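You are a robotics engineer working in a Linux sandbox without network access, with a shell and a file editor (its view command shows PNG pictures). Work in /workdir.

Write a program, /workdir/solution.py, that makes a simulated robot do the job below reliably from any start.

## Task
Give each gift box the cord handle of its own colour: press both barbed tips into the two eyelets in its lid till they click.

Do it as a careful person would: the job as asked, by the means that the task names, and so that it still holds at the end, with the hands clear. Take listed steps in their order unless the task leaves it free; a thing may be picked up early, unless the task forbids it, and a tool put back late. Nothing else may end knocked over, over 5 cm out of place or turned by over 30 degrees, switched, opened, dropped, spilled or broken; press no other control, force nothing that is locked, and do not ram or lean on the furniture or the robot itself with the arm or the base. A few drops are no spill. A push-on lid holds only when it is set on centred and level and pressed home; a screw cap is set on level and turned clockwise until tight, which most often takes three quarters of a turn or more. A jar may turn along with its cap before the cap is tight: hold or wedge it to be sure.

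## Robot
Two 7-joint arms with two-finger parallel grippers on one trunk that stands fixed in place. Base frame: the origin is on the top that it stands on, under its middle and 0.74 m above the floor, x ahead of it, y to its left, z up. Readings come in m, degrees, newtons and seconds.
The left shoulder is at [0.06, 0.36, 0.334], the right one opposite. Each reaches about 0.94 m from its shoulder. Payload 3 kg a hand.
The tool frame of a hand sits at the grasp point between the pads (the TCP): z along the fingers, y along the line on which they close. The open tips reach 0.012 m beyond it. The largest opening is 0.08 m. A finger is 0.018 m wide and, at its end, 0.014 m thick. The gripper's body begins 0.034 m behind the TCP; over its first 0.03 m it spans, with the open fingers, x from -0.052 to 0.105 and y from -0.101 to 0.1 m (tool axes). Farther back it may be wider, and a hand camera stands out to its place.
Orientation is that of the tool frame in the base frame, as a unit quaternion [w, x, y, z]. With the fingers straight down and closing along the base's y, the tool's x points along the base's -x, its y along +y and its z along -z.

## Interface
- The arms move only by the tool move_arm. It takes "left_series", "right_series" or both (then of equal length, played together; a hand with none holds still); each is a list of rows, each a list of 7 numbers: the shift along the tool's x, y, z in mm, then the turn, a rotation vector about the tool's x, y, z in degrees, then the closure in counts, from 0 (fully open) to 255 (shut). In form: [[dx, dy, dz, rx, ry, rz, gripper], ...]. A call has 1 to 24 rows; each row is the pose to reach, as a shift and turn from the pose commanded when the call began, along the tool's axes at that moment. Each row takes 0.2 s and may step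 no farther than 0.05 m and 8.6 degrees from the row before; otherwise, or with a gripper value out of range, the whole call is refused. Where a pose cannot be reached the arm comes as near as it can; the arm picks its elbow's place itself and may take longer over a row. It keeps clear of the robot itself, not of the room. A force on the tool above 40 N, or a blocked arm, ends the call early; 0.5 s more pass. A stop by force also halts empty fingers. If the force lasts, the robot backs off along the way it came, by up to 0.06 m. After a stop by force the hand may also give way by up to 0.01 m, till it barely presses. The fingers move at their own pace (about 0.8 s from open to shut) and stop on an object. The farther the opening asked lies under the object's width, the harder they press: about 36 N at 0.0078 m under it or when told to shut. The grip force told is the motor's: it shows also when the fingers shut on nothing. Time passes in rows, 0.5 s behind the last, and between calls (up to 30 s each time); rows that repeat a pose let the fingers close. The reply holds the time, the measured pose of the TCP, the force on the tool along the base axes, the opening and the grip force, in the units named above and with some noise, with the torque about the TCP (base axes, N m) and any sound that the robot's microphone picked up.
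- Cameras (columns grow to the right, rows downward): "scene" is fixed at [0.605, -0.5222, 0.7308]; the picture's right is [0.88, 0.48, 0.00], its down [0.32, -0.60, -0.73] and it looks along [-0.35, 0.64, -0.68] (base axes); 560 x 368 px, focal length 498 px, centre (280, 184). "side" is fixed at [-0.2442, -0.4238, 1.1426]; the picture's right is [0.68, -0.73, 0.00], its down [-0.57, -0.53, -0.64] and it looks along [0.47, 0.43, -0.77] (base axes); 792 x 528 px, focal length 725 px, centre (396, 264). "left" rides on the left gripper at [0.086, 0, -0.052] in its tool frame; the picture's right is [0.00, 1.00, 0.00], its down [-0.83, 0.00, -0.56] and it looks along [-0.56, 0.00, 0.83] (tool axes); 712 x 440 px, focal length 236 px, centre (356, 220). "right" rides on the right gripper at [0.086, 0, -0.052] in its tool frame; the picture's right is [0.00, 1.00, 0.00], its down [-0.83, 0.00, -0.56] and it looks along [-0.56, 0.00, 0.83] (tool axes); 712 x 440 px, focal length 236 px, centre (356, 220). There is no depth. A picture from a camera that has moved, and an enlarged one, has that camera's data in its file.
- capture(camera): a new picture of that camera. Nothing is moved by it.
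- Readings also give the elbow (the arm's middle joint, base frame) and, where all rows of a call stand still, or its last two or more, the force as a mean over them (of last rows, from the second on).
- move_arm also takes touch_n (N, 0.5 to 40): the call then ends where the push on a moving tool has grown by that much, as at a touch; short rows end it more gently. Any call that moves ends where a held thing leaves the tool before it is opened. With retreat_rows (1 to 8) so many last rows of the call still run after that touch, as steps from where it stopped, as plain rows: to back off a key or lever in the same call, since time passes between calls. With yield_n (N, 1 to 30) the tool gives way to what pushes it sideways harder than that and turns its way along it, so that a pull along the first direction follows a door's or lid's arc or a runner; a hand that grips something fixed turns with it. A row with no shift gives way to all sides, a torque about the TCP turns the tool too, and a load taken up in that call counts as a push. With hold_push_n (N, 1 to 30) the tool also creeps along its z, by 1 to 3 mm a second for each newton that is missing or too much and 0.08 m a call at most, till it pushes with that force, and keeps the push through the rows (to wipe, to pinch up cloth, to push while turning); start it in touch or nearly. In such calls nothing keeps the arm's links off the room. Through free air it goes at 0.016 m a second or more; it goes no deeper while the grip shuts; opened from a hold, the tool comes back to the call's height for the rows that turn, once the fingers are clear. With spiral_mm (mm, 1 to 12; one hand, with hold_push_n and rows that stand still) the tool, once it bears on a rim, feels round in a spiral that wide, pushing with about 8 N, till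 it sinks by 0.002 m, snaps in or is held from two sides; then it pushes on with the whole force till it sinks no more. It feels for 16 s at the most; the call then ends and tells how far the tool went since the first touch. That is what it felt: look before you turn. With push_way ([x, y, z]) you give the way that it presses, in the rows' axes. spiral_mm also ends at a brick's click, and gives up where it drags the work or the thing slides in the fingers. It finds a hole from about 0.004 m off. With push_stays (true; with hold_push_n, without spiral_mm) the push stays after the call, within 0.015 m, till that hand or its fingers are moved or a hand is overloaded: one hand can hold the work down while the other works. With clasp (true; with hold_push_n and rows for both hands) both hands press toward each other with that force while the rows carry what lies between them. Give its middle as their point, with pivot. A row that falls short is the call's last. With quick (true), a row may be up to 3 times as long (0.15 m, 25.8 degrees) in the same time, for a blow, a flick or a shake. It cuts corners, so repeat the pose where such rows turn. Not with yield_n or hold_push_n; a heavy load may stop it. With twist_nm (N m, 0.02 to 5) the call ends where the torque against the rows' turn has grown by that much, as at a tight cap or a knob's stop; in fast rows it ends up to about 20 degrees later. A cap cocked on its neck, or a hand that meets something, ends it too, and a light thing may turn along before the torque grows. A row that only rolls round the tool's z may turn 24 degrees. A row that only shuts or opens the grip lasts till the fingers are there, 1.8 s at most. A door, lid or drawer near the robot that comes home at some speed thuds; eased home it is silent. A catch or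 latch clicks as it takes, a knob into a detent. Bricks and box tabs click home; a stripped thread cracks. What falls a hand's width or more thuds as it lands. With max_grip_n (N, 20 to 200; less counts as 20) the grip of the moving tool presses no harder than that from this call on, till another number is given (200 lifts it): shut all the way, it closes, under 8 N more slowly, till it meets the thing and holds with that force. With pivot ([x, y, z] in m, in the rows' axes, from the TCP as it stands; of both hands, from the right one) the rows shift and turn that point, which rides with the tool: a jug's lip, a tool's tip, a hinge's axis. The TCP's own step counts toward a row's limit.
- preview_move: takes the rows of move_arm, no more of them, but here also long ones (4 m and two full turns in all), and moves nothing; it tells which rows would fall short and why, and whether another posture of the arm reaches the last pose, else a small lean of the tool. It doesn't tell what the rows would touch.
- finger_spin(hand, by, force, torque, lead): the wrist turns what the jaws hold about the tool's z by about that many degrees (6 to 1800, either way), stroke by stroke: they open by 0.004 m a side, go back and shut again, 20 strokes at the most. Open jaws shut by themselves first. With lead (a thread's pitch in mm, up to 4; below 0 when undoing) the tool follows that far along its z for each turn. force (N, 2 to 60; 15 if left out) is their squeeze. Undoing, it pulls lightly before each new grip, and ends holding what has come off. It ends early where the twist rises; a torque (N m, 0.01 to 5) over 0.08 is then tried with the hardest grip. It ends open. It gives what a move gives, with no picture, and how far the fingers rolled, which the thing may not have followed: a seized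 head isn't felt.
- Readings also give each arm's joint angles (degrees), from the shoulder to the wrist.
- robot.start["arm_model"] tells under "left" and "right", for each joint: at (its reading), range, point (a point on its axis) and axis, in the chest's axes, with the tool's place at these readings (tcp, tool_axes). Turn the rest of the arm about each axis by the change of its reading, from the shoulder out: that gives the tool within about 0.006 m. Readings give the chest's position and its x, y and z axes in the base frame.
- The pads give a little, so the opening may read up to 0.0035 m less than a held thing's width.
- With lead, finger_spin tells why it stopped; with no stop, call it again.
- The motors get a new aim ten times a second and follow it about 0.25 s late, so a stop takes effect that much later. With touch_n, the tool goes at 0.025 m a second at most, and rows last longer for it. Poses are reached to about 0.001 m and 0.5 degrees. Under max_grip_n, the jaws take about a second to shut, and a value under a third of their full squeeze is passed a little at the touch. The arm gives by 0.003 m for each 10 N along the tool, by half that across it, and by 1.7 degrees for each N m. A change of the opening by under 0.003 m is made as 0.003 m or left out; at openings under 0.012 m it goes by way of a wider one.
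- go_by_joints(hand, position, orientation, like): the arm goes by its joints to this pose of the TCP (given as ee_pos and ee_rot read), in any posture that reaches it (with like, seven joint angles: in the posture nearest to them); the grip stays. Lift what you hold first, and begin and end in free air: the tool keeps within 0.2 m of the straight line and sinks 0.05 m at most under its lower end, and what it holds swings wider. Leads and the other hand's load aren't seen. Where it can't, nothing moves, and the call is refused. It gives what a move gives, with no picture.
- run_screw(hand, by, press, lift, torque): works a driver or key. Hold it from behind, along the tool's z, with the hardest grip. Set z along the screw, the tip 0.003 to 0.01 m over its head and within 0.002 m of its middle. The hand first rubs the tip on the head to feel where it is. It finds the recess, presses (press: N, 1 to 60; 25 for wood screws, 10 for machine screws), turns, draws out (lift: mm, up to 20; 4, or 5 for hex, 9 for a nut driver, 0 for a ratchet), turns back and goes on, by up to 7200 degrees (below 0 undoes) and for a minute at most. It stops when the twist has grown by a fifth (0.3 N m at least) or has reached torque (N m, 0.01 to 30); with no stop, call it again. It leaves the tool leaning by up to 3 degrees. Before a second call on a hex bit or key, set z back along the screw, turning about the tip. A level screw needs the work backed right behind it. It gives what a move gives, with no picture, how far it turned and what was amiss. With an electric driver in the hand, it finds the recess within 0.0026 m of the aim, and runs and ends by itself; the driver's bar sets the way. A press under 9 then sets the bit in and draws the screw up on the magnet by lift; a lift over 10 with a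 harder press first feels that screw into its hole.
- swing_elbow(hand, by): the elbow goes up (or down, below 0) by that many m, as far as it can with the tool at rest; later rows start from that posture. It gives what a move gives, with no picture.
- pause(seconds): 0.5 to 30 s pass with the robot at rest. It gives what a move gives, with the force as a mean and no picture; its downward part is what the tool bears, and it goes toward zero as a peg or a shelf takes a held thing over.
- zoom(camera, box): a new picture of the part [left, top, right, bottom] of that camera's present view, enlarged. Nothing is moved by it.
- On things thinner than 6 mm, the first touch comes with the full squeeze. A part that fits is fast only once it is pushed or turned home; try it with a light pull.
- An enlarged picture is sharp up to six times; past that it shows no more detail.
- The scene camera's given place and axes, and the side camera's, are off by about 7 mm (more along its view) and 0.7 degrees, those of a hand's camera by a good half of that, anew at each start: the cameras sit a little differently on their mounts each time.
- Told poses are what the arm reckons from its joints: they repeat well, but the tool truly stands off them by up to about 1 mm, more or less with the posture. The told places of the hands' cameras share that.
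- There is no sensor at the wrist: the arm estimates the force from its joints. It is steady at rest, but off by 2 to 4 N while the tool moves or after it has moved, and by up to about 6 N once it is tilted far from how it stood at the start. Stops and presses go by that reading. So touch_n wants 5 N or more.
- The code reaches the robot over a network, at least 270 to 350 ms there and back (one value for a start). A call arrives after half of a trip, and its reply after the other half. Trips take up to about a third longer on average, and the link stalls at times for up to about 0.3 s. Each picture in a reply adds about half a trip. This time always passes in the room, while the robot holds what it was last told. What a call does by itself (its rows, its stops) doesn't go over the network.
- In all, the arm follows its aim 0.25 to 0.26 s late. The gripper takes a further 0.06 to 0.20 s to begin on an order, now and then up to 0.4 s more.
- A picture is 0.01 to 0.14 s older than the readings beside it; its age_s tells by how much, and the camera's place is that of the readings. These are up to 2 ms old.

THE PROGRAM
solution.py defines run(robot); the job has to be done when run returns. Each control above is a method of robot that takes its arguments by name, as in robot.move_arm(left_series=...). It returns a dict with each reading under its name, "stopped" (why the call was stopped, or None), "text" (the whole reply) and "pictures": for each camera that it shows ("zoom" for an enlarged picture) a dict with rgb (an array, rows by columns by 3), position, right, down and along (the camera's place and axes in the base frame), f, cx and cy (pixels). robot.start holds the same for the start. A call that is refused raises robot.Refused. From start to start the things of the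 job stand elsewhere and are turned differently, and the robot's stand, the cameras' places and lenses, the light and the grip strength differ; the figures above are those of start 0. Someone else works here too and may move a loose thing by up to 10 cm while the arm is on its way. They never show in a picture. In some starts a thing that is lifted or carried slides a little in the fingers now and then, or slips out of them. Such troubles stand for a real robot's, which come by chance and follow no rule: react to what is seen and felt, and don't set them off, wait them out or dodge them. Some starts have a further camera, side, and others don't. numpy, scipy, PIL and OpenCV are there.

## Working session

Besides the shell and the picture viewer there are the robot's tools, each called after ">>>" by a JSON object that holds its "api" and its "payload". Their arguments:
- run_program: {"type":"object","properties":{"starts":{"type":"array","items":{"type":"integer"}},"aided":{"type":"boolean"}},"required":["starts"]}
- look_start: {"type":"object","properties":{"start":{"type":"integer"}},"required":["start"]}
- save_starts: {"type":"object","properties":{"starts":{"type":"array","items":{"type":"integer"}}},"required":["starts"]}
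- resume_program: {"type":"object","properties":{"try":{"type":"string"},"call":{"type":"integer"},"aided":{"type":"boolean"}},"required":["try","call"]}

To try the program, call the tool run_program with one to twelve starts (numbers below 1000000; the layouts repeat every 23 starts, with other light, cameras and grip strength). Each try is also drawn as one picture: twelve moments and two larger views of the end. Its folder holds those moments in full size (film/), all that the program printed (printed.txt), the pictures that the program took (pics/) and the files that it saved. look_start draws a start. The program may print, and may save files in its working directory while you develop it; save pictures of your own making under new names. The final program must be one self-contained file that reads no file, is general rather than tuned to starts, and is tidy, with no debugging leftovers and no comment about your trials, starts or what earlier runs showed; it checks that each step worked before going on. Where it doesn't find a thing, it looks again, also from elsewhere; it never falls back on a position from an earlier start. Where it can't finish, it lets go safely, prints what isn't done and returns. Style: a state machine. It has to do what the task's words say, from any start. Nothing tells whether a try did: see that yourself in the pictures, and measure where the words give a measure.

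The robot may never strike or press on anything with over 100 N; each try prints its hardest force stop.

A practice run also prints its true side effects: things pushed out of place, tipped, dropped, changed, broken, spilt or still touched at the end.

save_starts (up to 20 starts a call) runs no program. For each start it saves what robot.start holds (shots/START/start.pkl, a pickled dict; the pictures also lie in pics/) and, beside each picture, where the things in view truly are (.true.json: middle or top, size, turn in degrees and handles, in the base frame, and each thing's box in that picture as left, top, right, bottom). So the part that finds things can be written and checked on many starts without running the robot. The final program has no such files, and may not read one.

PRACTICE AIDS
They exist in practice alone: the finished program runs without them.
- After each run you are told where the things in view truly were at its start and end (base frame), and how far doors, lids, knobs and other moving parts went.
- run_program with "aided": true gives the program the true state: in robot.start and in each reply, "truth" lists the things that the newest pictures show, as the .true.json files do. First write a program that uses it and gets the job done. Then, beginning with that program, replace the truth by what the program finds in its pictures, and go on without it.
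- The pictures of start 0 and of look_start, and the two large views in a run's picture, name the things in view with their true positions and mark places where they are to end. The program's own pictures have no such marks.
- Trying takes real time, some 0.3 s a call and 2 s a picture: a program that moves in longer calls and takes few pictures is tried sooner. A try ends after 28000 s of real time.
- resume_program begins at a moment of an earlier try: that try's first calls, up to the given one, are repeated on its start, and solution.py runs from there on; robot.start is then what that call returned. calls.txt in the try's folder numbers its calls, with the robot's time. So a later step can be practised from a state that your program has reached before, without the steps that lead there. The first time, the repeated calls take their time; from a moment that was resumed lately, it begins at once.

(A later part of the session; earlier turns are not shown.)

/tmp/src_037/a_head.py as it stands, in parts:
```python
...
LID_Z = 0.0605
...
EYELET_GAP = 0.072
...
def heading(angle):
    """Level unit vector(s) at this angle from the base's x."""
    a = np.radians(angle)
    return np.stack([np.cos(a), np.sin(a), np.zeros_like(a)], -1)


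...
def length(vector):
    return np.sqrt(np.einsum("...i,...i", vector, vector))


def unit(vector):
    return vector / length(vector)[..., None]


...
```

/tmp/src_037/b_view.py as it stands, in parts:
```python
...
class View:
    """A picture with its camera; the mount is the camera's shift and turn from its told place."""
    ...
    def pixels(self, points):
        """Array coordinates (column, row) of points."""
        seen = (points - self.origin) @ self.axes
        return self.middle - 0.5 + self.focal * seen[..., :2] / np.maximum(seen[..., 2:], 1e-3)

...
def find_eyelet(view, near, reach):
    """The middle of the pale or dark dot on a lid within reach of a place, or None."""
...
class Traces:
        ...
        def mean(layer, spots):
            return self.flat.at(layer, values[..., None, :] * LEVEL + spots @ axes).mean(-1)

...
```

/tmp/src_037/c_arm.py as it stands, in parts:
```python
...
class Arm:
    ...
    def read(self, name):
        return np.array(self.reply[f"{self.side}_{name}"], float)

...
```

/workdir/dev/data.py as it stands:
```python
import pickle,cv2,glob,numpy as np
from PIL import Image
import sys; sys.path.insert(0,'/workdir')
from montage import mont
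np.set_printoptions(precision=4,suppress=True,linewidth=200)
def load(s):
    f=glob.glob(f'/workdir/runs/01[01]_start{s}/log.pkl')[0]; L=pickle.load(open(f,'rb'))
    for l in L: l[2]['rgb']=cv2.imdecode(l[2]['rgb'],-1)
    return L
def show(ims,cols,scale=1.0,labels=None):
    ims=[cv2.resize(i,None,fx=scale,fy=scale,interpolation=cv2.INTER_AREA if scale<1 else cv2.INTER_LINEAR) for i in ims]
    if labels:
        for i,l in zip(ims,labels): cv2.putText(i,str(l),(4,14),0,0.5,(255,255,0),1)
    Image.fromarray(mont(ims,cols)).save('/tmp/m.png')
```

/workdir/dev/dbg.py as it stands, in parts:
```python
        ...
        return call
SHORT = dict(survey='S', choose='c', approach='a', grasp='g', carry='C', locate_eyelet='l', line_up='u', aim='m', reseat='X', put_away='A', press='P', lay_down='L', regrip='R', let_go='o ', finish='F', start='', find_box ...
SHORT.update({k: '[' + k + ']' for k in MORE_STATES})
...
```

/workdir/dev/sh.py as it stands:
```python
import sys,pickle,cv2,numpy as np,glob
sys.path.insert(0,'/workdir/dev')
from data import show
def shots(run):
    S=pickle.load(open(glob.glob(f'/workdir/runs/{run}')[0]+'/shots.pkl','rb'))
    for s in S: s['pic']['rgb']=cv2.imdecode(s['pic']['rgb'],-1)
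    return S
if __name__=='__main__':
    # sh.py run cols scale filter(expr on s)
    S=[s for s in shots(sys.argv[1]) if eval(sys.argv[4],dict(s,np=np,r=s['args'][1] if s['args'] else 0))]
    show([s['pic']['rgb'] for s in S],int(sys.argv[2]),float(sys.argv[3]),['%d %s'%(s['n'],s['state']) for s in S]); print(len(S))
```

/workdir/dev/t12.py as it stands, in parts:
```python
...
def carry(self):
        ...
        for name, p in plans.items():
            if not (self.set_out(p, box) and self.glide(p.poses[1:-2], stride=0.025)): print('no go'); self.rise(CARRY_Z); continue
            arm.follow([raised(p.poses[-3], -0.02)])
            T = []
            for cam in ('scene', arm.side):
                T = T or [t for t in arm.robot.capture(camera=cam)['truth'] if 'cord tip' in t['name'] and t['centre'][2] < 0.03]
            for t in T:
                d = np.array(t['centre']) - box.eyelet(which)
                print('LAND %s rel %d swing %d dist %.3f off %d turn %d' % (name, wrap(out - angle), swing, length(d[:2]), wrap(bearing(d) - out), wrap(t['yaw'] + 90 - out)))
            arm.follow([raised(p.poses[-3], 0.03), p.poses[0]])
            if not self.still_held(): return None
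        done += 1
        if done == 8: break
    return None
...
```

```bash
cd /workdir && cat > dev/x19.py <<'E'
import sys; sys.path.insert(0,'/workdir/dev')
import pickle
import numpy as np
np.set_printoptions(precision=2,suppress=True,linewidth=200)
for run in sys.argv[1:]:
    S=pickle.load(open(f'/workdir/runs/{run}/shots.pkl','rb'))
    for side in ('right','left'):
        T=[s for s in S if s['side']==side]
        d=np.array([np.array(s['pic']['position'])-s['place'] for s in T])*1000
        Rr=np.array([s['turn'] for s in T])
        loc=np.einsum('nji,nj->ni',Rr,d)
        A=np.concatenate([Rr,np.broadcast_to(np.eye(3),Rr.shape)],2).reshape(-1,6)
        x=np.linalg.lstsq(A,d.ravel(),rcond=None)[0]
        res=(d.ravel()-A@x).reshape(-1,3)
        print(run,side,len(T),'loc mean',loc.mean(0),'sd',loc.std(0),'| fit tool',x[:3],'base',x[3:],'res sd',res.std(0))
E
python dev/x19.py 038_start14 038_start15 038_start18 $(ls runs | grep 034_ | head -6)
```

```text
038_start14 right 80 loc mean [ 86.31   0.12 -52.47] sd [0.45 0.42 0.31] | fit tool [ 86.32   0.   -52.05] base [-0.15  0.31  0.53] res sd [0.33 0.29 0.27]
038_start14 left 45 loc mean [ 86.96  -0.37 -51.67] sd [0.29 0.78 0.37] | fit tool [ 86.33  -0.09 -52.18] base [-0.8  -0.52 -0.66] res sd [0.19 0.29 0.3 ]
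038_start15 right 58 loc mean [ 86.24   0.27 -52.88] sd [0.55 0.57 0.32] | fit tool [ 86.31   0.18 -52.19] base [-0.04  0.54  0.78] res sd [0.36 0.35 0.26]
038_start15 left 75 loc mean [ 87.1   -0.48 -51.27] sd [0.79 0.89 0.59] | fit tool [ 86.44   0.02 -52.04] base [-1.29 -0.67 -0.89] res sd [0.24 0.2  0.24]
038_start18 right 50 loc mean [ 86.18  -0.26 -52.9 ] sd [0.49 0.4  0.33] | fit tool [ 86.34  -0.03 -52.04] base [ 0.3  -0.4   0.95] res sd [0.26 0.21 0.28]
038_start18 left 70 loc mean [ 85.96   0.14 -51.22] sd [1.09 1.09 0.71] | fit tool [ 86.44  -0.16 -52.02] base [ 1.46  0.74 -0.94] res sd [0.27 0.33 0.33]
034_start170 right 31 loc mean [ 86.4   -0.17 -52.58] sd [0.56 0.3  0.38] | fit tool [ 86.41  -0.02 -51.87] base [ 0.37 -0.18  0.85] res sd [0.24 0.2  0.3 ]
034_start170 left 58 loc mean [ 87.03   0.59 -51.3 ] sd [0.92 0.99 0.59] | fit tool [ 86.72   0.05 -51.75] base [ 0.5  1.3 -0.8] res sd [0.26 0.26 0.25]
034_start171 right 34 loc mean [ 86.35  -0.24 -52.8 ] sd [0.6  0.44 0.48] | fit tool [ 86.35   0.08 -52.17] base [ 0.29 -0.64  0.77] res sd [0.31 0.19 0.23]
034_start171 left 58 loc mean [ 85.95   0.52 -51.16] sd [0.93 0.96 0.74] | fit tool [ 86.43  -0.02 -52.06] base [ 1.54  0.52 -0.86] res sd [0.26 0.31 0.33]
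034_start172 right 46 loc mean [ 87.38   0.09 -51.77] sd [0.47 0.27 0.29] | fit tool [ 87.49   0.03 -51.32] base [-0.01  0.25  0.57] res sd [0.23 0.25 0.3 ]
034_start172 left 53 loc mean [ 86.82  -0.36 -51.52] sd [0.72 0.63 0.46] | fit tool [ 86.43   0.07 -51.96] base [-1.01 -0.33 -0.54] res sd [0.32 0.25 0.26]
034_start184 right 64 loc mean [ 86.42   0.19 -52.49] sd [0.51 0.31 0.27] | fit tool [ 86.37  -0.   -51.98] base [-0.4   0.04  0.61] res sd [0.25 0.26 0.24]
034_start184 left 30 loc mean [ 86.22  -0.2  -51.15] sd [0.57 0.87 0.42] | fit tool [ 86.37   0.15 -51.8 ] base [-0.08 -1.14 -0.49] res sd [0.33 0.34 0.26]
034_start185 right 22 loc mean [ 86.29  -0.26 -52.56] sd [0.37 0.27 0.25] | fit tool [ 86.26  -0.06 -51.98] base [-0.08 -0.26  0.62] res sd [0.24 0.26 0.25]
034_start185 left 71 loc mean [ 86.18   0.15 -51.42] sd [0.75 0.67 0.55] | fit tool [ 86.34  -0.08 -52.06] base [ 1.04 -0.05 -0.71] res sd [0.26 0.26 0.28]
034_start186 right 50 loc mean [ 86.3   -0.26 -52.67] sd [0.55 0.46 0.25] | fit tool [ 86.38  -0.01 -52.09] base [ 0.32 -0.44  0.72] res sd [0.2  0.21 0.3 ]
034_start186 left 47 loc mean [ 85.92   0.39 -51.37] sd [0.94 1.   0.53] | fit tool [ 86.4   -0.01 -51.91] base [ 1.19  0.81 -0.71] res sd [0.33 0.21 0.3 ]
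```

```bash
cd /workdir && python - <<'E'
import sys; sys.path.insert(0,'/workdir/dev')
from sh import shots
S=shots('038_start14')
print([t for t in S[0]['truth'] if 'gift' in t['name']][:1])
print([t['name'] for t in S[0]['truth']])
E
cat dev/x15.py | head -50; cat dev/rp.py
```

```text
[{'name': 'pink gift box', 'centre': [0.408, 0.079, 0.03], 'size': [0.12, 0.075, 0.06], 'yaw': -105.0, 'tilt': 0, 'foot_top_z': [0.0, 0.06]}]
['purple cord handle', 'purple cord tip', 'purple cord tip', 'pink cord handle', 'pink cord tip', 'pink cord tip', 'green cord handle', 'green cord tip', 'green cord tip', 'pink gift box', 'green gift box', 'handle chart']
exec(open('/workdir/dev/rp.py').read())
import glob,re
sys.path.insert(0,'/workdir/dev')
from sh import shots
tot=0; miss=[]
for d in sorted(sum([glob.glob(f'/workdir/runs/{p}*') for p in sys.argv[1:]],[])):
    run=d.split('/')[-1]
    try: S=shots(run)
    except Exception: continue
    for i,s in enumerate(S):
        if s['state']=='line_up' and s['args'] and abs(s['args'][1]-0.02)<1e-6:
            e=s['args'][0]; b=find_eyelet(View(s['pic'],s['mount']),e,0.004) is not None
            p=[x for x in S[:i] if x['state'] in('locate_eyelet','look_again') and x['args'] and x['args'][1] in(0.06,0.03)][-1]
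            a=find_eyelet(View(p['pic'],p['mount']),e,0.004) is not None
            tot+=1
            if not(a and b): miss.append((run,p['n'],s['n'],a,b))
print(tot,len(miss),'first only',sum(m[3] for m in miss),'second only',sum(m[4] for m in miss))
print([m[:3] for m in miss if not m[3] and not m[4]])
print([m[:3] for m in miss if not m[3] and m[4]])
import sys,time,pickle
for f in('a_head','b_view','c_arm','d_world'): exec(open(f'/workdir/src/{f}.py').read())
np.set_printoptions(precision=3,suppress=True,linewidth=200)
def make(w,start):
    W=World(); W.boxes=[Box(*b) for b in w['boxes']]; W.chart_foot=w['foot']
    W.tips=[Tip(W.boxes[t[0]],*t[1:]) for t in w['tips']]; W.cords={W.boxes[k]:c for k,c in w['cords'].items()}
    class R: pass
    R.start=start
    return W,[Arm(R,x) for x in('right','left')]
def replay(run,n,name='choose'):
    ws,start=pickle.load(open(f'/workdir/runs/{run}/worlds.pkl','rb'))
    return (*make(ws[n,name],start),ws[n,name])
```

```bash
cd /workdir && cat > dev/x20.py <<'E'
exec(open('/workdir/dev/rp.py').read())
sys.path.insert(0,'/workdir/dev')
from sh import shots
def true_eyelets(S,upto):
    T={}
    for s in S[::-1]:
        if s['n']>upto: continue
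        for t in s['truth'] or []:
            if 'gift' in t['name']: T[t['name']]=t
    return np.array([np.r_[t['centre'][:2],LID_Z]+k*EYELET_GAP/2*heading(t['yaw']) for t in T.values() for k in(-1,1)])
if __name__=='__main__':
    run,side=sys.argv[1:3]
    S=shots(run); E=true_eyelets(S,9999); print(E)
    mount=[s for s in S if s['side']==side][-1]['mount']
    obs=[]
    for s in S:
        if s['side']!=side: continue
        v=View(s['pic'],mount)
        for k,e in enumerate(E):
            px=v.pixels(e)
            if not((px>5).all() and (px<np.array(v.rgb.shape[1::-1])-5).all()) or unit(v.origin-e)[2]<0.2: continue
            f=find_eyelet(v,e,0.014)
            if f is not None:
                obs.append((s,k,v.pixels(f)))
                print(s['n'],s['state'],k,'err',(f-e)[:2]*1000,'dist %.3f'%length(v.origin-e),'el %.0f'%np.degrees(np.arcsin(unit(v.origin-e)[2])),'px',((v.pixels(f)+.5-v.middle)/v.focal))
    def misses(x,obs):
        m,P=x[:6],x[6:].reshape(-1,2)
        out=[]
        for s,k,px in obs:
            v=View(s['pic'],m); p=np.r_[P[k],LID_Z]
            out+=list((v.pixels(p)-px)/v.focal*length(v.origin-p)/0.0003)
        return np.r_[out,m/np.repeat([.004,.008],3),(P-E[:,:2]).ravel()/0.002]
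    print('calib',mount*1000)
    for name,o in(('all',obs),('cal',[o for o in obs if o[0]['state']=='calibrate'])):
        f=least_squares(misses,np.r_[mount,E[:,:2].ravel()],loss='cauchy',x_scale=0.001,args=(o,))
        print(name,f.x[:6]*1000,np.median(np.abs(f.fun)),(f.x[6:].reshape(-1,2)-E[:,:2]).ravel()*1000)
        print(f.fun[:2*len(o)].round(1))
E
python dev/x20.py 038_start14 left
```

```text
[[ 0.4173  0.1138  0.0605]
 [ 0.3987  0.0442  0.0605]
 [ 0.3839  0.301   0.0605]
 [ 0.3801  0.229   0.0605]
 [ 0.3426 -0.0843  0.0605]
 [ 0.3514 -0.1557  0.0605]]
19 calibrate 0 err [-1.0289 -1.934 ] dist 0.471 el 69 px [0.2298 0.0149]
19 calibrate 1 err [-1.3796 -2.1673] dist 0.454 el 76 px [ 0.0785 -0.0256]
19 calibrate 2 err [-1.4245 -0.655 ] dist 0.540 el 55 px [ 0.6505 -0.057 ]
19 calibrate 3 err [-1.6838 -1.0241] dist 0.503 el 61 px [ 0.4926 -0.066 ]
19 calibrate 4 err [-1.1272 -2.4716] dist 0.451 el 77 px [-0.2132 -0.1505]
19 calibrate 5 err [-1.0444 -2.6064] dist 0.471 el 69 px [-0.3761 -0.1306]
21 calibrate 0 err [-2.941  -1.6586] dist 0.240 el 32 px [0.1927 0.119 ]
21 calibrate 1 err [-3.0261 -1.9788] dist 0.220 el 36 px [-0.1156  0.0707]
21 calibrate 2 err [-4.6443 -0.547 ] dist 0.315 el 24 px [1.1227 0.0244]
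21 calibrate 3 err [-4.4387 -0.9527] dist 0.263 el 29 px [0.79   0.0129]
21 calibrate 4 err [-2.1903 -2.5403] dist 0.231 el 34 px [-0.8913 -0.121 ]
21 calibrate 5 err [-1.6578 -2.5965] dist 0.286 el 27 px [-1.2645 -0.0837]
23 calibrate 0 err [-1.0344 -1.6276] dist 0.301 el 58 px [-0.0342  0.2088]
23 calibrate 1 err [-1.0865 -2.0442] dist 0.273 el 69 px [-0.1269 -0.0108]
23 calibrate 4 err [-0.4847 -2.9817] dist 0.266 el 74 px [-0.2772 -0.5957]
23 calibrate 5 err [-0.0771 -3.2374] dist 0.294 el 60 px [-0.5387 -0.8981]
25 calibrate 0 err [-0.6508 -1.756 ] dist 0.219 el 65 px [0.2146 0.1994]
25 calibrate 1 err [-1.0659 -2.2805] dist 0.208 el 73 px [-0.1226  0.1115]
25 calibrate 2 err [-1.5033  1.0475] dist 0.312 el 39 px [1.1393 0.0395]
25 calibrate 3 err [-1.6653 -0.081 ] dist 0.261 el 49 px [0.7922 0.0204]
25 calibrate 4 err [-0.7703 -2.4569] dist 0.248 el 53 px [-0.7943 -0.1671]
25 calibrate 5 err [-0.5628 -2.2312] dist 0.296 el 42 px [-1.1604 -0.1216]
27 calibrate 0 err [-0.8416 -1.6513] dist 0.273 el 69 px [ 0.2119 -0.0561]
27 calibrate 1 err [-1.0858 -2.0865] dist 0.283 el 65 px [0.0024 0.102 ]
27 calibrate 2 err [-1.904 -1.137] dist 0.308 el 56 px [ 0.6551 -0.853 ]
27 calibrate 3 err [-1.9538 -0.9471] dist 0.276 el 68 px [ 0.4056 -0.5494]
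27 calibrate 4 err [-0.8088 -3.0011] dist 0.340 el 49 px [-0.3918  0.3218]
27 calibrate 5 err [-0.6381 -4.013 ] dist 0.392 el 41 px [-0.4719  0.4863]
29 survey 0 err [-0.7641 -1.9   ] dist 0.471 el 69 px [0.2242 0.0152]
29 survey 1 err [-1.1624 -2.1887] dist 0.455 el 76 px [ 0.0733 -0.0258]
29 survey 2 err [-1.2068 -0.4798] dist 0.541 el 55 px [ 0.6428 -0.0554]
29 survey 3 err [-1.446  -0.9591] dist 0.504 el 61 px [ 0.4859 -0.0648]
29 survey 4 err [-0.9553 -2.5088] dist 0.451 el 77 px [-0.2179 -0.1515]
29 survey 5 err [-0.8669 -2.6536] dist 0.471 el 69 px [-0.3813 -0.1322]
34 approach 0 err [4.0463 0.0838] dist 0.750 el 64 px [-0.3833 -0.3065]
34 approach 1 err [3.4087 0.536 ] dist 0.771 el 61 px [-0.4944 -0.3357]
34 approach 4 err [3.32   1.7242] dist 0.821 el 55 px [-0.723  -0.4266]
34 approach 5 err [3.1184 2.1546] dist 0.863 el 52 px [-0.8311 -0.4125]
45 carry 0 err [4.0182 0.1127] dist 0.750 el 64 px [-0.3832 -0.3066]
45 carry 1 err [3.3389 0.5471] dist 0.771 el 61 px [-0.4944 -0.3358]
45 carry 5 err [3.0791 2.2132] dist 0.863 el 52 px [-0.8311 -0.4126]
51 locate_eyelet 0 err [4.0266 0.1197] dist 0.750 el 64 px [-0.3832 -0.3065]
51 locate_eyelet 1 err [3.3541 0.5523] dist 0.771 el 61 px [-0.4943 -0.3357]
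51 locate_eyelet 4 err [3.2153 1.7096] dist 0.821 el 55 px [-0.723  -0.4267]
51 locate_eyelet 5 err [3.0653 2.2003] dist 0.863 el 52 px [-0.831  -0.4125]
114 locate_eyelet 4 err [-11.682    4.3353] dist 0.125 el 33 px [-0.0302 -0.7078]
115 locate_eyelet 4 err [-11.7407   4.3707] dist 0.125 el 33 px [-0.0302 -0.7083]
131 look_again 4 err [-12.9399   5.6054] dist 0.127 el 25 px [-0.0424 -0.5184]
154 survey 0 err [-2.0369 -2.6367] dist 0.471 el 69 px [0.2272 0.0127]
154 survey 1 err [-2.3876 -2.7622] dist 0.454 el 76 px [ 0.076  -0.0274]
154 survey 2 err [-2.4281 -1.6798] dist 0.540 el 55 px [ 0.6468 -0.0604]
154 survey 3 err [-2.6428 -1.8094] dist 0.503 el 61 px [ 0.4895 -0.0689]
159 approach 0 err [3.8026 0.3818] dist 0.750 el 64 px [-0.3806 -0.308 ]
159 approach 1 err [3.1897 0.7657] dist 0.771 el 61 px [-0.4916 -0.3376]
159 approach 2 err [4.2209 0.9145] dist 0.701 el 75 px [-0.1044 -0.3564]
159 approach 3 err [3.6894 0.9499] dist 0.710 el 72 px [-0.2146 -0.3639]
170 carry 0 err [3.8165 0.3633] dist 0.750 el 64 px [-0.3806 -0.3079]
170 carry 1 err [3.1823 0.7792] dist 0.771 el 61 px [-0.4915 -0.3375]
170 carry 2 err [4.2239 0.9203] dist 0.701 el 75 px [-0.1043 -0.3564]
170 carry 3 err [3.6943 0.9204] dist 0.710 el 72 px [-0.2145 -0.3638]
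175 locate_eyelet 0 err [3.8125 0.3865] dist 0.750 el 64 px [-0.3808 -0.308 ]
175 locate_eyelet 1 err [3.1725 0.7739] dist 0.771 el 61 px [-0.4918 -0.3376]
175 locate_eyelet 2 err [4.197  0.9281] dist 0.701 el 75 px [-0.1045 -0.3565]
175 locate_eyelet 3 err [3.6676 0.9446] dist 0.710 el 72 px [-0.2147 -0.3639]
204 approach 2 err [4.2026 0.7259] dist 0.701 el 75 px [-0.1046 -0.3565]
215 carry 2 err [4.1975 0.7851] dist 0.701 el 75 px [-0.1045 -0.3565]
221 locate_eyelet 2 err [4.2389 0.7573] dist 0.701 el 75 px [-0.1046 -0.3564]
251 approach 0 err [3.7992 0.3164] dist 0.750 el 64 px [-0.381  -0.3081]
251 approach 1 err [3.1736 0.7682] dist 0.771 el 61 px [-0.4919 -0.3377]
262 carry 0 err [3.8378 0.3121] dist 0.750 el 64 px [-0.3807 -0.3079]
262 carry 1 err [3.1558 0.7561] dist 0.771 el 61 px [-0.4916 -0.3376]
275 locate_eyelet 0 err [3.8196 0.2672] dist 0.750 el 64 px [-0.3808 -0.3079]
275 locate_eyelet 1 err [3.1792 0.7355] dist 0.771 el 61 px [-0.4916 -0.3375]
303 approach 0 err [3.7546 0.4246] dist 0.750 el 64 px [-0.3806 -0.308 ]
314 carry 0 err [3.7315 0.4178] dist 0.750 el 64 px [-0.3804 -0.308 ]
329 carry 0 err [3.7598 0.4002] dist 0.750 el 64 px [-0.3806 -0.308 ]
335 locate_eyelet 0 err [3.7728 0.3261] dist 0.750 el 64 px [-0.3807 -0.308 ]
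calib [ 1.1323 -3.8057 -2.3288 -9.5881 16.3533 -1.6676]
all [ 3.7233 -0.727  -4.2674 -3.2448 10.8026  1.6003] 0.49057228798715635 [ 0.3845 -1.1866 -0.625  -1.1023  1.5761  0.3358  0.693   0.0562 -1.3891 -2.6862 -1.8617 -0.932 ]
[  1.1   2.8   2.6   1.5   0.2   7.    0.6   5.3  -0.1   0.5   8.7  -0.6  -5.3  -0.2  -0.2  -1.1 -32.3   6.9 -18.3   4.1   5.5  -2.4  20.9  -5.8  -5.6  -1.7  -2.2  -0.9  -0.3   0.2  13.6  14.2  -3.7
  -4.2   0.1  -5.  -16.7   2.2 -10.2  -0.1   1.7  -6.4  16.7 -10.3  -1.   -4.   -0.   -6.6  -0.1   3.4  -0.    0.1  -0.8  -7.    3.2 -15.5   1.1   1.9   2.7   0.8  -0.4   6.3   0.5   4.5   0.1  -0.1
   8.9  -1.2   0.6  -0.8   0.4  -0.7  -8.4  -0.1  -0.1   0.2   0.6  -0.6   0.4  -0.5  -0.3   0.4   0.5  -0.7   0.4  -0.5  -8.2   0.4  -0.2   0.5 -11.7  32.8 -11.7  33.  -11.3  23.6   3.4   6.1   4.5
   4.7   3.6  11.    3.1   8.8  -0.3   0.1  -0.2   0.1  -0.2  -0.3  -0.4  -0.2  -0.2   0.1  -0.3   0.1  -0.2  -0.3  -0.2  -0.2  -0.3   0.1  -0.2   0.2  -0.2  -0.2  -0.3  -0.1   0.5  -0.2   0.3  -0.2
   0.4  -0.3  -0.    0.1  -0.2   0.2  -0.   -0.   -0.2   0.2   0.2   0.1  -0.1   0.1  -0.4   0.3  -0.3   0.4  -0.3   0.3  -0.    0.2]
cal [ 0.7023 -4.0384  0.3181 -9.9893 18.6124 -7.9649] 0.551450350928525 [-1.8026 -1.8472 -1.4338 -1.7384 -3.3037 -1.773  -3.0434 -2.0474  0.4609 -1.7279  1.0485 -1.3996]
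[  0.3   0.2   0.5   0.7   0.4  -0.1  -0.5   0.    0.3   2.4   0.3   2.8  -0.4   4.8  -0.2   3.9  -0.2  12.7  -0.7   9.    0.5   3.8  -0.3   2.5  -0.6   0.4  -0.   -0.1   0.4  -0.4   0.3  -2.3   0.8
  -0.4   0.3  -0.1  -0.3  -0.2   0.2  -0.5  -5.4  -0.1 -12.    0.1  -1.3  -0.   -1.4  -0.    6.1  -6.7   0.8  -1.2  -0.8   0.3   0.3  -1.2]
```

```bash
cd /workdir && python - <<'E'
s=open('dev/x20.py').read()
s=s.replace("f=least_squares(misses,np.r_[mount,E[:,:2].ravel()],loss='cauchy',x_scale=0.001,args=(o,))","f=least_squares(misses,np.r_[mount,E[:,:2].ravel()],x_scale=0.001,args=(o,))")
s=s.replace("obs.append((s,k,v.pixels(f)))","if length(v.origin-e)>0.6: continue\n                obs.append((s,k,v.pixels(f)))")
s=s.replace("                print(s['n'],s['state'],k,'err'","                if len(sys.argv)>3: print(s['n'],s['state'],k,'err'")
open('dev/x20.py','w').write(s)
E
python dev/x20.py 038_start14 left;python dev/x20.py 038_start14 right
```

```text
[[ 0.4173  0.1138  0.0605]
 [ 0.3987  0.0442  0.0605]
 [ 0.3839  0.301   0.0605]
 [ 0.3801  0.229   0.0605]
 [ 0.3426 -0.0843  0.0605]
 [ 0.3514 -0.1557  0.0605]]
calib [ 1.1323 -3.8057 -2.3288 -9.5881 16.3533 -1.6676]
all [ 1.5251 -0.7666  2.4886 -1.5637 15.3168  8.2125] 1.8209156377363898 [-0.7207 -3.1496 -1.368  -2.1771  0.9069 -3.7018  0.25   -3.2717 -1.838   0.5873 -1.259   1.5344]
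[  0.5  -0.2   1.4   0.3  -1.1  -1.3  -0.8  -0.2   5.6  -0.    7.7   4.6  -2.2   0.8  -2.    1.  -10.8  -0.1  -5.3   0.4  -4.3  -2.   -7.3   2.7  -2.5  -1.4  -1.8  -2.9   3.7  -1.5   3.    3.9   0.1
  -2.9  -1.4  -3.    3.6  -5.7   2.2  -4.3  -4.4  -7.8  -9.2  -2.7  -0.1  -1.7  -0.1  -1.2   2.4  -5.9   1.3  -2.9  -1.6  -2.3   2.8   0.4   0.4  -1.    1.4  -0.3  -1.7  -2.   -1.1  -0.9   5.6  -0.5
   7.7   4.1   3.2   9.6   3.2   9.9   2.3   7.9   2.7   3.1   3.3   3.6   2.2   2.6   1.6   3.3]
cal [ 1.0418 -2.6593 -0.5167 -5.9292 15.9337 -1.2429] 1.124067770680701 [-1.2548 -2.2895 -1.386  -2.2068 -2.0914 -1.8326 -2.0478 -1.8475 -0.6676 -1.9885 -0.419  -1.7163]
[ 1.4  1.   1.4  1.5  1.8 -1.5  1.5 -0.3  1.6  2.5  2.3  3.5 -1.   3.  -0.3  2.6 -5.4  5.9 -2.7  4.6  1.1  2.2  0.8  2.   0.  -0.7  0.5 -1.5  2.3 -1.   4.2 -0.   0.5 -2.   0.2 -1.6 -1.5 -5.   0.1
 -3.4 -2.7 -2.3 -6.  -1.9 -0.4 -0.  -0.2  0.1  1.4 -4.5  0.2 -1.4  0.2  0.3  1.9 -0.4]
[[ 0.4173  0.1138  0.0605]
 [ 0.3987  0.0442  0.0605]
 [ 0.3839  0.301   0.0605]
 [ 0.3801  0.229   0.0605]
 [ 0.3426 -0.0843  0.0605]
 [ 0.3514 -0.1557  0.0605]]
calib [-3.7453  3.5414 -0.619   6.0882 -1.8916 12.3015]
all [-3.76    3.5571 -0.6242  6.081  -2.0614 11.6208] 0.5309542495880868 [-0.6974 -0.0373 -1.0854  0.0162 -0.5782  0.5169 -0.9588  0.6116 -1.0598  0.2883 -1.0809  0.235 ]
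[-0.3  0.3 -0.2  0.6  0.2  0.4  0.3  0.2 -0.   0.3 -0.1  0.6 -0.3  0.2 -0.5  0.2  0.1  0.2  0.2  0.   0.   0.1  0.1  0.3 -0.1  0.  -0.5  0.1  2.  -0.3  1.1 -0.3 -0.4 -0.6 -0.1 -0.5  0.  -0.2 -0.4
 -0.1  0.1  0.5 -0.8 -0.1 -1.  -0.  -0.1 -0.2 -0.3 -0.3  0.  -0.4  0.6 -0.2 -0.   0.4  0.2  0.7 -0.5  1.  -0.1  0.5  1.3 -0.1  1.5 -0.5 -0.3  0.8  0.1  0.9 -0.8  1.3 -0.8  1.1 -0.5 -0.6 -0.2 -1.
 -0.9 -0.5 -0.7 -0.7 -1.7 -0.9 -1.3 -0.8  2.  -2.   1.4 -1.3  1.2 -1.7  2.2 -1.4  1.8 -1.3  1.2 -0.8 -0.6  1.6 -0.9  1.6 -0.7  1.4 -0.9  1.4 -0.3  1.6  0.2  2.1  0.3  1.4  1.   2.9 -0.7 -0.3 -1.1
 -0.7 -0.5 -0.3 -0.8 -0.2 -1.7 -1.1 -2.  -1.6  0.4 -0.5  0.1 -0.5  0.   0.7 -0.3  1.   0.2  0.9  1.1  1.1  0.5 -1.3  0.3 -1.5  0.3 -1.3 -0.3  0.9 -0.7  1.2  0.1  2.7 -0.4 -0.2 -0.2 -0.6  1.2 -0.9
  0.6 -0.2  1.2 -0.7  0.6 -0.3 -1.5 -0.9 -0.7  1.  -0.1 -2.7 -0.  -2.7  0.3 -0.7]
cal [-3.6817  3.5319 -0.786   5.9008 -1.9603 12.1471] 0.2470743023641832 [-0.6287  0.1731 -1.1266  0.257  -0.3476  0.8007 -0.7672  0.8234 -1.1349  0.2802 -1.1738  0.1521]
[-0.2  0.  -0.2 -0.2 -0.   0.3  0.   0.1 -0.4 -0.1 -0.6  0.2  0.1 -0.   0.  -0.1  1.  -0.2  0.5 -0.2 -0.6 -0.4 -0.6 -0.2  0.   0.3 -0.2  0.5 -0.2  0.7 -0.4 -0.1 -0.4 -0.2 -0.4  0.3 -0.5  0.1 -0.1
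 -0.3  0.3  0.   0.1 -0.2  0.2 -0.2 -0.   0.6  0.1  0.2  1.  -0.4  1.3 -0.6]
```

```bash
cd /workdir && cat > dev/x21.py <<'E'
exec(open('/workdir/dev/x20.py').read().split("if __name__")[0])
def sightings(S,side,E,far=0.6):
    mount=[s for s in S if s['side']==side][-1]['mount']; obs=[]
    for s in S:
        if s['side']!=side: continue
        v=View(s['pic'],mount)
        for k,e in enumerate(E):
            px=v.pixels(e)
            if length(v.origin-e)>far or not((px>8).all() and (px<np.array(v.rgb.shape[1::-1])-8).all()) or unit(v.origin-e)[2]<0.3: continue
            f=find_eyelet(v,e,0.014)
            if f is not None: obs.append((s,k,v.pixels(f)))
    return mount,obs
def fit(obs,E,mount,extra,loss='linear'):
    n=len(extra)
    org=np.array([s['pic']['position'] for s,_,_ in obs]); told=np.array([np.array([s['pic'][a] for a in('right','down','along')]).T for s,_,_ in obs])
    uv=np.array([(px+.5-[s['pic']['cx'],s['pic']['cy']])/s['pic']['f'] for s,_,px in obs]); K=np.array([k for _,k,_ in obs])
    def misses(x):
        m,X,P=x[:6],dict(zip(extra,x[6:6+n])),x[6+n:].reshape(-1,2)
        p=np.c_[P[K],np.full(len(K),LID_Z+X.get('z',0))]
        c=np.einsum('nji,nj->ni',told,p-org)-m[:3]; c=c@Rotation.from_rotvec(m[3:]).as_matrix()
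        q=c[:,:2]/c[:,2:]; r2=(q**2).sum(1,keepdims=True)
        q=q*(1+X.get('f',0)+X.get('k',0)*r2)*[1,1+X.get('a',0)]+[X.get('cx',0),X.get('cy',0)]
        return np.r_[((q-uv)*c[:,2:]/0.0003).ravel(),m/np.repeat([.004,.008],3),(P-E[:,:2]).ravel()/0.002]
    return least_squares(misses,np.r_[mount,np.zeros(n),E[:,:2].ravel()],x_scale=0.001,loss=loss)
if __name__=='__main__':
    run,side=sys.argv[1:3]
    S=shots(run); E=true_eyelets(S,9999); mount,obs=sightings(S,side,E)
    for extra in((),('f',),('k',),('z',),('cx','cy'),('f','k'),('f','k','cx','cy','z','a')):
        f=fit(obs,E,mount,extra); r=f.fun[:2*len(obs)]
        print(extra,f.x[:6+len(extra)]*1000,'rms %.2f med %.2f'%(r.std(),np.median(abs(r))))
    print(r.round(1))
E
python dev/x21.py 038_start14 left;python dev/x21.py 038_start14 right
```

```text
() [ 1.294  -0.7221  2.4146 -1.2534 16.3373 11.3349] rms 3.05 med 1.90
('f',) [ 1.1814 -0.6399  1.9945 -1.0113 16.8391 11.6302  3.7803] rms 3.03 med 2.00
('k',) [  1.2459  -1.2006   5.5723  -1.9683  16.6807   9.6965 -18.1313] rms 2.49 med 1.80
('z',) [ 0.9335 -4.851   3.929  -8.6466 17.1166  3.0111 -4.4092] rms 1.97 med 1.26
('cx', 'cy') [  1.3933  -0.8784   3.656   -5.6424  -5.1753  13.9094 -22.5982   5.02  ] rms 2.15 med 1.51
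('f', 'k') [  1.5466  -1.6171   7.9388  -2.9742  15.302    8.2656 -11.7625 -23.1413] rms 2.35 med 1.63
('f', 'k', 'cx', 'cy', 'z', 'a') [  1.0791  -3.9485   5.544   -7.4149   4.2587   5.9618  -0.0548  -7.4468 -13.4329   0.645   -3.2213   0.7999] rms 1.22 med 0.94
[-0.  -1.1  0.5 -0.5 -0.9 -1.5 -1.2 -0.9  0.8  0.9 -0.9  1.7 -0.8 -0.9 -1.5 -1.  -2.2 -0.8 -0.1 -0.8 -1.5 -1.7 -0.8 -1.4 -1.6 -0.  -0.6 -0.6  1.2 -0.8  2.  -0.5  0.5  1.2 -0.4  0.9  1.4  1.   1.8
  1.1 -0.3  0.7  1.8  1.3 -1.1 -0.5 -1.4 -0.3  0.7 -1.2  0.2 -0.5 -0.9 -0.4 -0.5 -0.3 -0.3 -1.9  0.5 -1.1 -1.5 -2.2 -1.5 -1.7  0.8  0.4 -0.9  1.1  0.8  0.9  0.8  1.1 -0.1  1.1  2.   2.1  2.4  2.8
  1.8  1.7  0.9  2.2]
() [-3.7631  3.4552 -0.5673  5.837  -2.0545 11.716 ] rms 0.77 med 0.44
('f',) [-3.8207  3.4839 -0.9385  5.9307 -1.8876 11.8159  1.7085] rms 0.73 med 0.51
('k',) [-3.7649  3.4703 -0.695   5.8467 -2.0561 11.7104  0.6139] rms 0.77 med 0.43
('z',) [-3.7163  3.7868 -0.9047  6.3657 -2.1506 11.3652  0.5667] rms 0.60 med 0.36
('cx', 'cy') [-3.7687  3.4558 -0.5458  7.4569 -2.0779 11.768  -0.0194 -1.7077] rms 0.75 med 0.43
('f', 'k') [-3.8354  3.5186 -1.2565  5.9671 -1.8588 11.8241  2.0301  1.2007] rms 0.72 med 0.49
('f', 'k', 'cx', 'cy', 'z', 'a') [-3.7484  3.8009 -1.4249  6.2829 -1.9684 11.3524  1.6999  0.5626  0.0892  0.1534  0.5631  0.8846] rms 0.55 med 0.37
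[-0.  -0.2  0.2 -0.1  0.4 -0.1  0.4 -0.1  0.  -0.   0.   0.2 -0.1 -0.2 -0.1 -0.4  0.3 -0.2  0.4 -0.3  0.1 -0.2  0.3  0.  -0.3  0.5 -0.4  0.4  0.8  0.4  0.3  0.4  0.1  0.2  0.5  0.3  0.5 -0.4  0.2
 -0.3  0.2 -0.  -0.9 -1.  -0.9 -1.  -0.4 -0.8 -0.6 -0.9 -0.1 -0.9  0.1 -0.7 -0.7  0.3 -0.4  0.4 -1.2  0.7 -0.8  0.4  0.8  0.4  0.8  0.4  0.1  0.1  0.1  0.2  0.1  0.3 -0.1  0.3 -0.  -0.7 -0.  -0.8
 -0.2 -0.9 -0.1 -1.  -0.5 -0.7  0.1 -0.5  1.2 -0.   0.5 -0.1  0.4 -0.4  1.2 -0.2  0.9 -0.1  0.5  0.8 -0.3  1.  -0.5  0.9 -0.3  0.7 -0.6  0.9 -0.3  1.2  0.3  1.   0.3  0.9  0.3  1.  -0.7 -0.5 -1.2
 -0.6 -0.7 -0.2 -0.9 -0.3 -0.2 -0.6 -0.2 -0.6  0.3  0.7  0.3  0.3  0.1  0.3  0.4  0.3 -0.1 -0.2  0.2 -0.1  0.1 -0.3  0.  -0.3 -0.1  0.4 -0.3  0.5 -0.5  1.5 -1.  -0.2 -0.8 -0.5  0.6 -0.2  0.5  0.3
  0.6  0.   0.4  0.2 -0.5  0.5  0.3 -0.9  0.3 -1.   0.6  0.4]
```

```bash
cd /workdir && cat > dev/x22.py <<'E'
exec(open('/workdir/dev/x21.py').read().split("if __name__")[0])
import glob,os
for d in sorted(sum([glob.glob(f'/workdir/runs/{p}*') for p in sys.argv[1:]],[])):
    run=d.split('/')[-1]
    if not os.path.exists(d+'/shots.pkl'): continue
    S=[s for s in shots(run) if s['state'] in('calibrate','find_boxes','locate_eyelet','look_again','survey')]
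    if not S or not S[0]['truth']: continue
    E=true_eyelets(S,9999)
    for side in('right','left'):
        try:
            mount,obs=sightings(S,side,E)
        except Exception as e: continue
        if len(obs)<10: continue
        out=''
        for extra in((),('z',),('f','k','z')):
            f=fit(obs,E,mount,extra,'soft_l1'); r=f.fun[:2*len(obs)]
            out+=' | %s med %.2f'%((f.x[6:6+len(extra)]*1000).round(1),np.median(abs(r)))
            if not extra: out+=' d'+str(((f.x[:6]-mount)*1000).round(1))
        print(run,side[0],len(obs),out,flush=True)
E
python dev/x22.py 038 034
```

```text
Traceback (most recent call last):
  File "/workdir/dev/x22.py", line 1, in <module>
    exec(open('/workdir/dev/x21.py').read().split("if __name__")[0])
    ~~~~^^^^^^^^^^^^^^^^^^^^^^^^^^^^^^^^^^^^^^^^^^^^^^^^^^^^^^^^^^^^
  File "<string>", line 1
    exec(open('/workdir/dev/x20.py').read().split("
                                                  ^
SyntaxError: unterminated string literal (detected at line 1)
```

```bash
cd /workdir && sed -i '1s/.*/exec(open("\/workdir\/dev\/x21.py").read().rsplit("if __name__",1)[0])/' dev/x22.py && python dev/x22.py 038 034
```

```text
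034_start170 r 45  | [] med 0.32 d[-0.1  0.  -0.3  0.2  0.8  2.1] | [1.1] med 0.20 | [0.5 1.3 1.1] med 0.19
034_start170 l 51  | [] med 0.51 d[ 0.  -0.   0.2 -0.5  0.6  1.9] | [-1.1] med 0.30 | [-0.2  0.3 -1.1] med 0.28
034_start171 r 46  | [] med 0.31 d[ 0.1 -0.  -0.8 -0.1 -0.3 -0.5] | [0.9] med 0.20 | [-0.3  3.   0.8] med 0.25
034_start171 l 57  | [] med 0.47 d[ 0.1  0.1  1.   0.5 -0.4  2.6] | [-1.1] med 0.32 | [ 1.4  0.  -1.1] med 0.33
034_start172 r 55  | [] med 0.36 d[-0.2 -0.1 -0.1 -0.3  0.2 -1. ] | [0.4] med 0.34 | [-1.2  0.9  0.4] med 0.37
034_start172 l 44  | [] med 0.31 d[-0.1 -0.2  0.9 -0.4  0.3  0.2] | [-0.5] med 0.28 | [ 2.8  0.3 -0.5] med 0.27
034_start184 r 61  | [] med 0.41 d[ 0.1  0.2 -0.   1.   0.7  1.9] | [0.8] med 0.32 | [ 0.2 -1.   0.8] med 0.28
034_start184 l 45  | [] med 0.36 d[-0.   0.1  0.2  0.5  0.2  0. ] | [-0.4] med 0.33 | [-0.8  0.2 -0.5] med 0.29
034_start185 r 39  | [] med 0.26 d[-0.   0.2  0.2  0.7 -0.2 -2.1] | [0.1] med 0.25 | [-5.7 -5.3  0.1] med 0.46
034_start185 l 65  | [] med 0.44 d[-0.1  0.2 -0.  -0.1  0.9 -1.3] | [-0.2] med 0.44 | [-1.1 -0.5 -0.1] med 0.43
034_start186 r 49  | [] med 0.43 d[ 0.3  0.2 -0.   0.6 -0.4  0.1] | [0.8] med 0.32 | [ -0.2 -16.3   1.2] med 0.44
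034_start186 l 55  | [] med 0.31 d[ 0.1  0.   0.2  0.1 -0.6 -1.8] | [-0.7] med 0.21 | [-0.2  0.4 -0.7] med 0.22
034_start187 r 40  | [] med 0.51 d[0.1 0.1 0.5 0.4 0.3 2.3] | [0.9] med 0.36 | [2.3 0.6 0.8] med 0.29
034_start187 l 57  | [] med 0.70 d[-0.4 -0.2  0.5  0.4  0.4  3. ] | [-0.1] med 0.67 | [-2.4 -4.5  0.2] med 0.69
034_start188 r 46  | [] med 0.31 d[-0.1 -0.  -0.1 -0.1  0.7  1.7] | [0.9] med 0.22 | [0.7 0.1 0.9] med 0.22
034_start188 l 53  | [] med 0.77 d[ 0.2 -0.5  1.7 -2.1 -2.   5.5] | [-1.1] med 0.49 | [ 8.6  0.7 -1. ] med 0.57
034_start189 r 41  | [] med 0.40 d[-0.1  0.6  0.4  1.6  0.6 -3.1] | [0.8] med 0.35 | [1.1 0.9 0.8] med 0.31
034_start189 l 63  | [] med 0.49 d[ 0.4  0.5  0.8  1.8 -0.9 -0.6] | [-0.4] med 0.49 | [-0.1  2.3 -0.6] med 0.50
034_start190 r 41  | [] med 0.36 d[ 0.1  0.1 -0.2  0.4  0.   0.3] | [0.4] med 0.29 | [1.1 0.3 0.3] med 0.28
034_start190 l 58  | [] med 0.32 d[ 0.1 -0.1 -0.2  0.   0.   0.5] | [-0.4] med 0.27 | [-1.5 -0.6 -0.3] med 0.26
034_start192 r 58  | [] med 0.38 d[ 0.5 -0.1 -0.6 -0.1 -1.5  2.9] | [0.9] med 0.38 | [-1.6  1.5  0.8] med 0.28
034_start192 l 40  | [] med 0.50 d[-0.  -0.1  0.  -0.4  0.1  0.1] | [-0.9] med 0.28 | [ 1.4 -1.2 -0.9] med 0.31
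034_start211 r 49  | [] med 0.25 d[ 0.1  0.1 -0.3  0.2 -0.  -1.1] | [1.] med 0.22 | [1.2 1.3 1. ] med 0.17
034_start211 l 54  | [] med 0.36 d[ 0.2 -0.2  0.2 -0.3 -0.1  1. ] | [-1.] med 0.36 | [-1.4 -0.7 -0.9] med 0.36
038_start14 r 59  | [] med 0.36 d[ 0.1 -0.3  0.  -0.8  0.2 -0.6] | [0.6] med 0.30 | [1.7 0.2 0.5] med 0.32
038_start14 l 41  | [] med 1.31 d[-0.1  2.2  2.6  5.9  0.5  9.9] | [-4.1] med 0.95 | [ -5.6 -16.5  -3.3] med 0.82
038_start15 r 43  | [] med 0.41 d[-0.1  0.4 -0.2  1.3  0.2  2.2] | [1.] med 0.26 | [-0.6  0.5  1. ] med 0.25
038_start15 l 57  | [] med 0.57 d[ 0.2 -0.1  0.6 -1.  -0.2 -3.1] | [-1.] med 0.37 | [ 1.4  1.  -1.1] med 0.38
038_start18 r 45  | [] med 0.35 d[ 0.2  0.4 -0.1  0.8 -0.1  1.1] | [1.1] med 0.23 | [-0.5  1.7  1.1] med 0.25
038_start18 l 61  | [] med 0.55 d[ 0.3  0.3 -0.2  0.2 -1.   1. ] | [-1.] med 0.54 | [-2.4  0.4 -1. ] med 0.57
```

```bash
cd /workdir && cat > dev/x23.py <<'E'
exec(open("/workdir/dev/x21.py").read().rsplit("if __name__",1)[0])
run=sys.argv[1]
S=shots(run); E=true_eyelets(S,9999); mount,obs=sightings(S,'right',E)
f=fit(obs,E,mount,('z',)); P=np.c_[f.x[7:].reshape(-1,2),np.full(6,LID_Z)]; print(P)
for side in('right','left'):
  mount,obs=sightings(S,side,E,0.9)
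  for n in sorted({o[0]['n'] for o in obs}):
    o=[x for x in obs if x[0]['n']==n]
    if len(o)<4 or n>45: continue
    def misses(m):
        v=View(o[0][0]['pic'],m[:6])
        return np.r_[np.concatenate([(v.pixels(P[k])-px)/v.focal*length(v.origin-P[k])/0.0003 for _,k,px in o]),m[:6]/np.repeat([.02,.05],3)]
    g=least_squares(misses,mount,x_scale=.001)
    print(side,n,len(o),g.x*1000,'res',g.fun[:-6].round(1),'| with calib',misses(mount)[:-6].round(1))
E
python dev/x23.py 038_start14; python dev/sh.py 038_start14 2 1.2 "19<=n<=27 and side=='left' and n>19"
```

```text
[[ 0.4164  0.1137  0.0605]
 [ 0.3974  0.0443  0.0605]
 [ 0.3831  0.3012  0.0605]
 [ 0.379   0.2295  0.0605]
 [ 0.3416 -0.0839  0.0605]
 [ 0.3503 -0.1554  0.0605]]
right 6 6 [-3.7095  5.0942 -0.1764  9.5112 -2.0536 11.1004] res [-0.1 -0.1  0.1 -0.1  0.   0.2  0.  -0.1  0.1 -0.1 -0.1  0.2] | with calib [-0.6 -0.6 -0.2 -0.2 -1.3 -1.1 -1.  -0.9 -0.2  0.6 -0.2  1.1]
right 8 6 [-4.0028  4.3774 -0.0634  8.0873 -1.4664 11.2391] res [-0.1 -0.  -0.  -0.2 -0.1  0.2  0.1 -0.1  0.1 -0.1 -0.   0.2] | with calib [-0.7 -0.7 -0.5 -0.5 -1.5 -1.2 -1.  -1.1 -0.1  0.3  0.1  0.9]
right 10 6 [-4.0871  3.2262 -0.7122  5.1574 -0.8607 11.3625] res [-0.1 -0.  -0.  -0.  -0.1  0.1  0.1 -0.   0.  -0.1  0.   0.1] | with calib [-0.3 -0.4 -0.4 -0.3  1.  -1.6  0.4 -1.2 -0.5  0.   0.2  0.5]
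right 14 6 [-4.1376  3.2983 -0.4064  5.6841 -1.2406 11.2809] res [-0.  -0.1 -0.1 -0.2 -0.   0.2  0.1 -0.1  0.1 -0.1 -0.1  0.2] | with calib [-0.9 -0.9 -0.8 -0.6 -1.7 -1.8 -1.4 -1.4 -0.   0.2  0.7  0.8]
right 16 6 [-3.8263  3.8825 -0.0625  7.0098 -1.9307 10.7141] res [-0.2 -0.1 -0.3  0.1  0.1  0.1  0.1 -0.2  0.2 -0.  -0.   0.1] | with calib [-0.9 -0.  -0.4  0.1 -2.9  1.4 -1.7  0.7  1.4  0.1  2.  -0.2]
right 35 4 [-3.825   4.1302 -0.4036  6.9701 -1.6601 10.9645] res [ 0. -0. -0.  0.  0. -0. -0.  0.] | with calib [-1.   1.4 -1.2  1.2 -0.7  2.5 -0.7  1.9]
left 19 6 [ 4.7748 -0.1589 -0.3978 -1.4729 13.7385  0.0214] res [-0.   0.1 -0.  -0.1 -0.   0.   0.1  0.   0.  -0.2  0.   0.2] | with calib [ 6.4  0.4  7.6  0.2  3.2  2.6  5.   2.   9.8  0.3 10.7  0. ]
left 21 6 [ 4.7068 -1.6088  0.1271 -5.5932  9.5525  3.4036] res [ 0.  -0.  -0.1 -0.  -0.1  0.1  0.2 -0.1 -0.1 -0.2  0.1  0.1] | with calib [  4.3   3.9   7.5   3.4 -12.8  12.2  -2.9   9.   16.5   3.8  19.2   2.4]
left 23 4 [  4.6099  -2.4658   0.2725 -10.897    7.8032   1.4389] res [-0.1  0.1  0.1 -0.1  0.1 -0.  -0.1  0. ] | with calib [ 2.8  4.   5.   5.2 10.3 11.1 15.8 14.5]
left 25 6 [ 4.529  -1.7912 -0.8787 -0.0889 11.1238  1.4543] res [ 0.  -0.  -0.1 -0.2  0.   0.1  0.  -0.1  0.2 -0.2 -0.1  0.2] | with calib [ 5.9 -0.9  8.1 -0.8 -4.6  3.7  1.7  2.2 12.  -1.2 13.  -2.5]
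left 27 6 [ 4.7262 -1.8368 -1.281   3.0735  7.6745 -1.3691] res [-0.1  0.  -0.1 -0.1  0.1  0.1  0.  -0.  -0.2 -0.3  0.2  0.3] | with calib [  3.2  -4.4   3.7  -5.9   9.   -2.9   6.2  -2.9   5.1  -9.    6.4 -11.9]
left 29 6 [ 5.035   0.7702 -0.2066  1.0404 13.2447 -0.0289] res [-0.   0.  -0.1 -0.1 -0.1  0.1  0.2 -0.1 -0.  -0.1  0.   0.2] | with calib [ 6.3 -0.5  7.7 -0.4  2.6  1.7  4.9  1.2  9.9 -0.3 10.8 -0.6]
left 34 4 [ 4.4924 -2.3195 -1.8083  0.322  12.2545 -5.6881] res [ 0.   0.  -0.   0.   0.1 -0.1 -0.   0.1] | with calib [ -4.5 -18.4  -6.7 -18.6 -13.7 -20.4 -17.1 -20.2]
4
```

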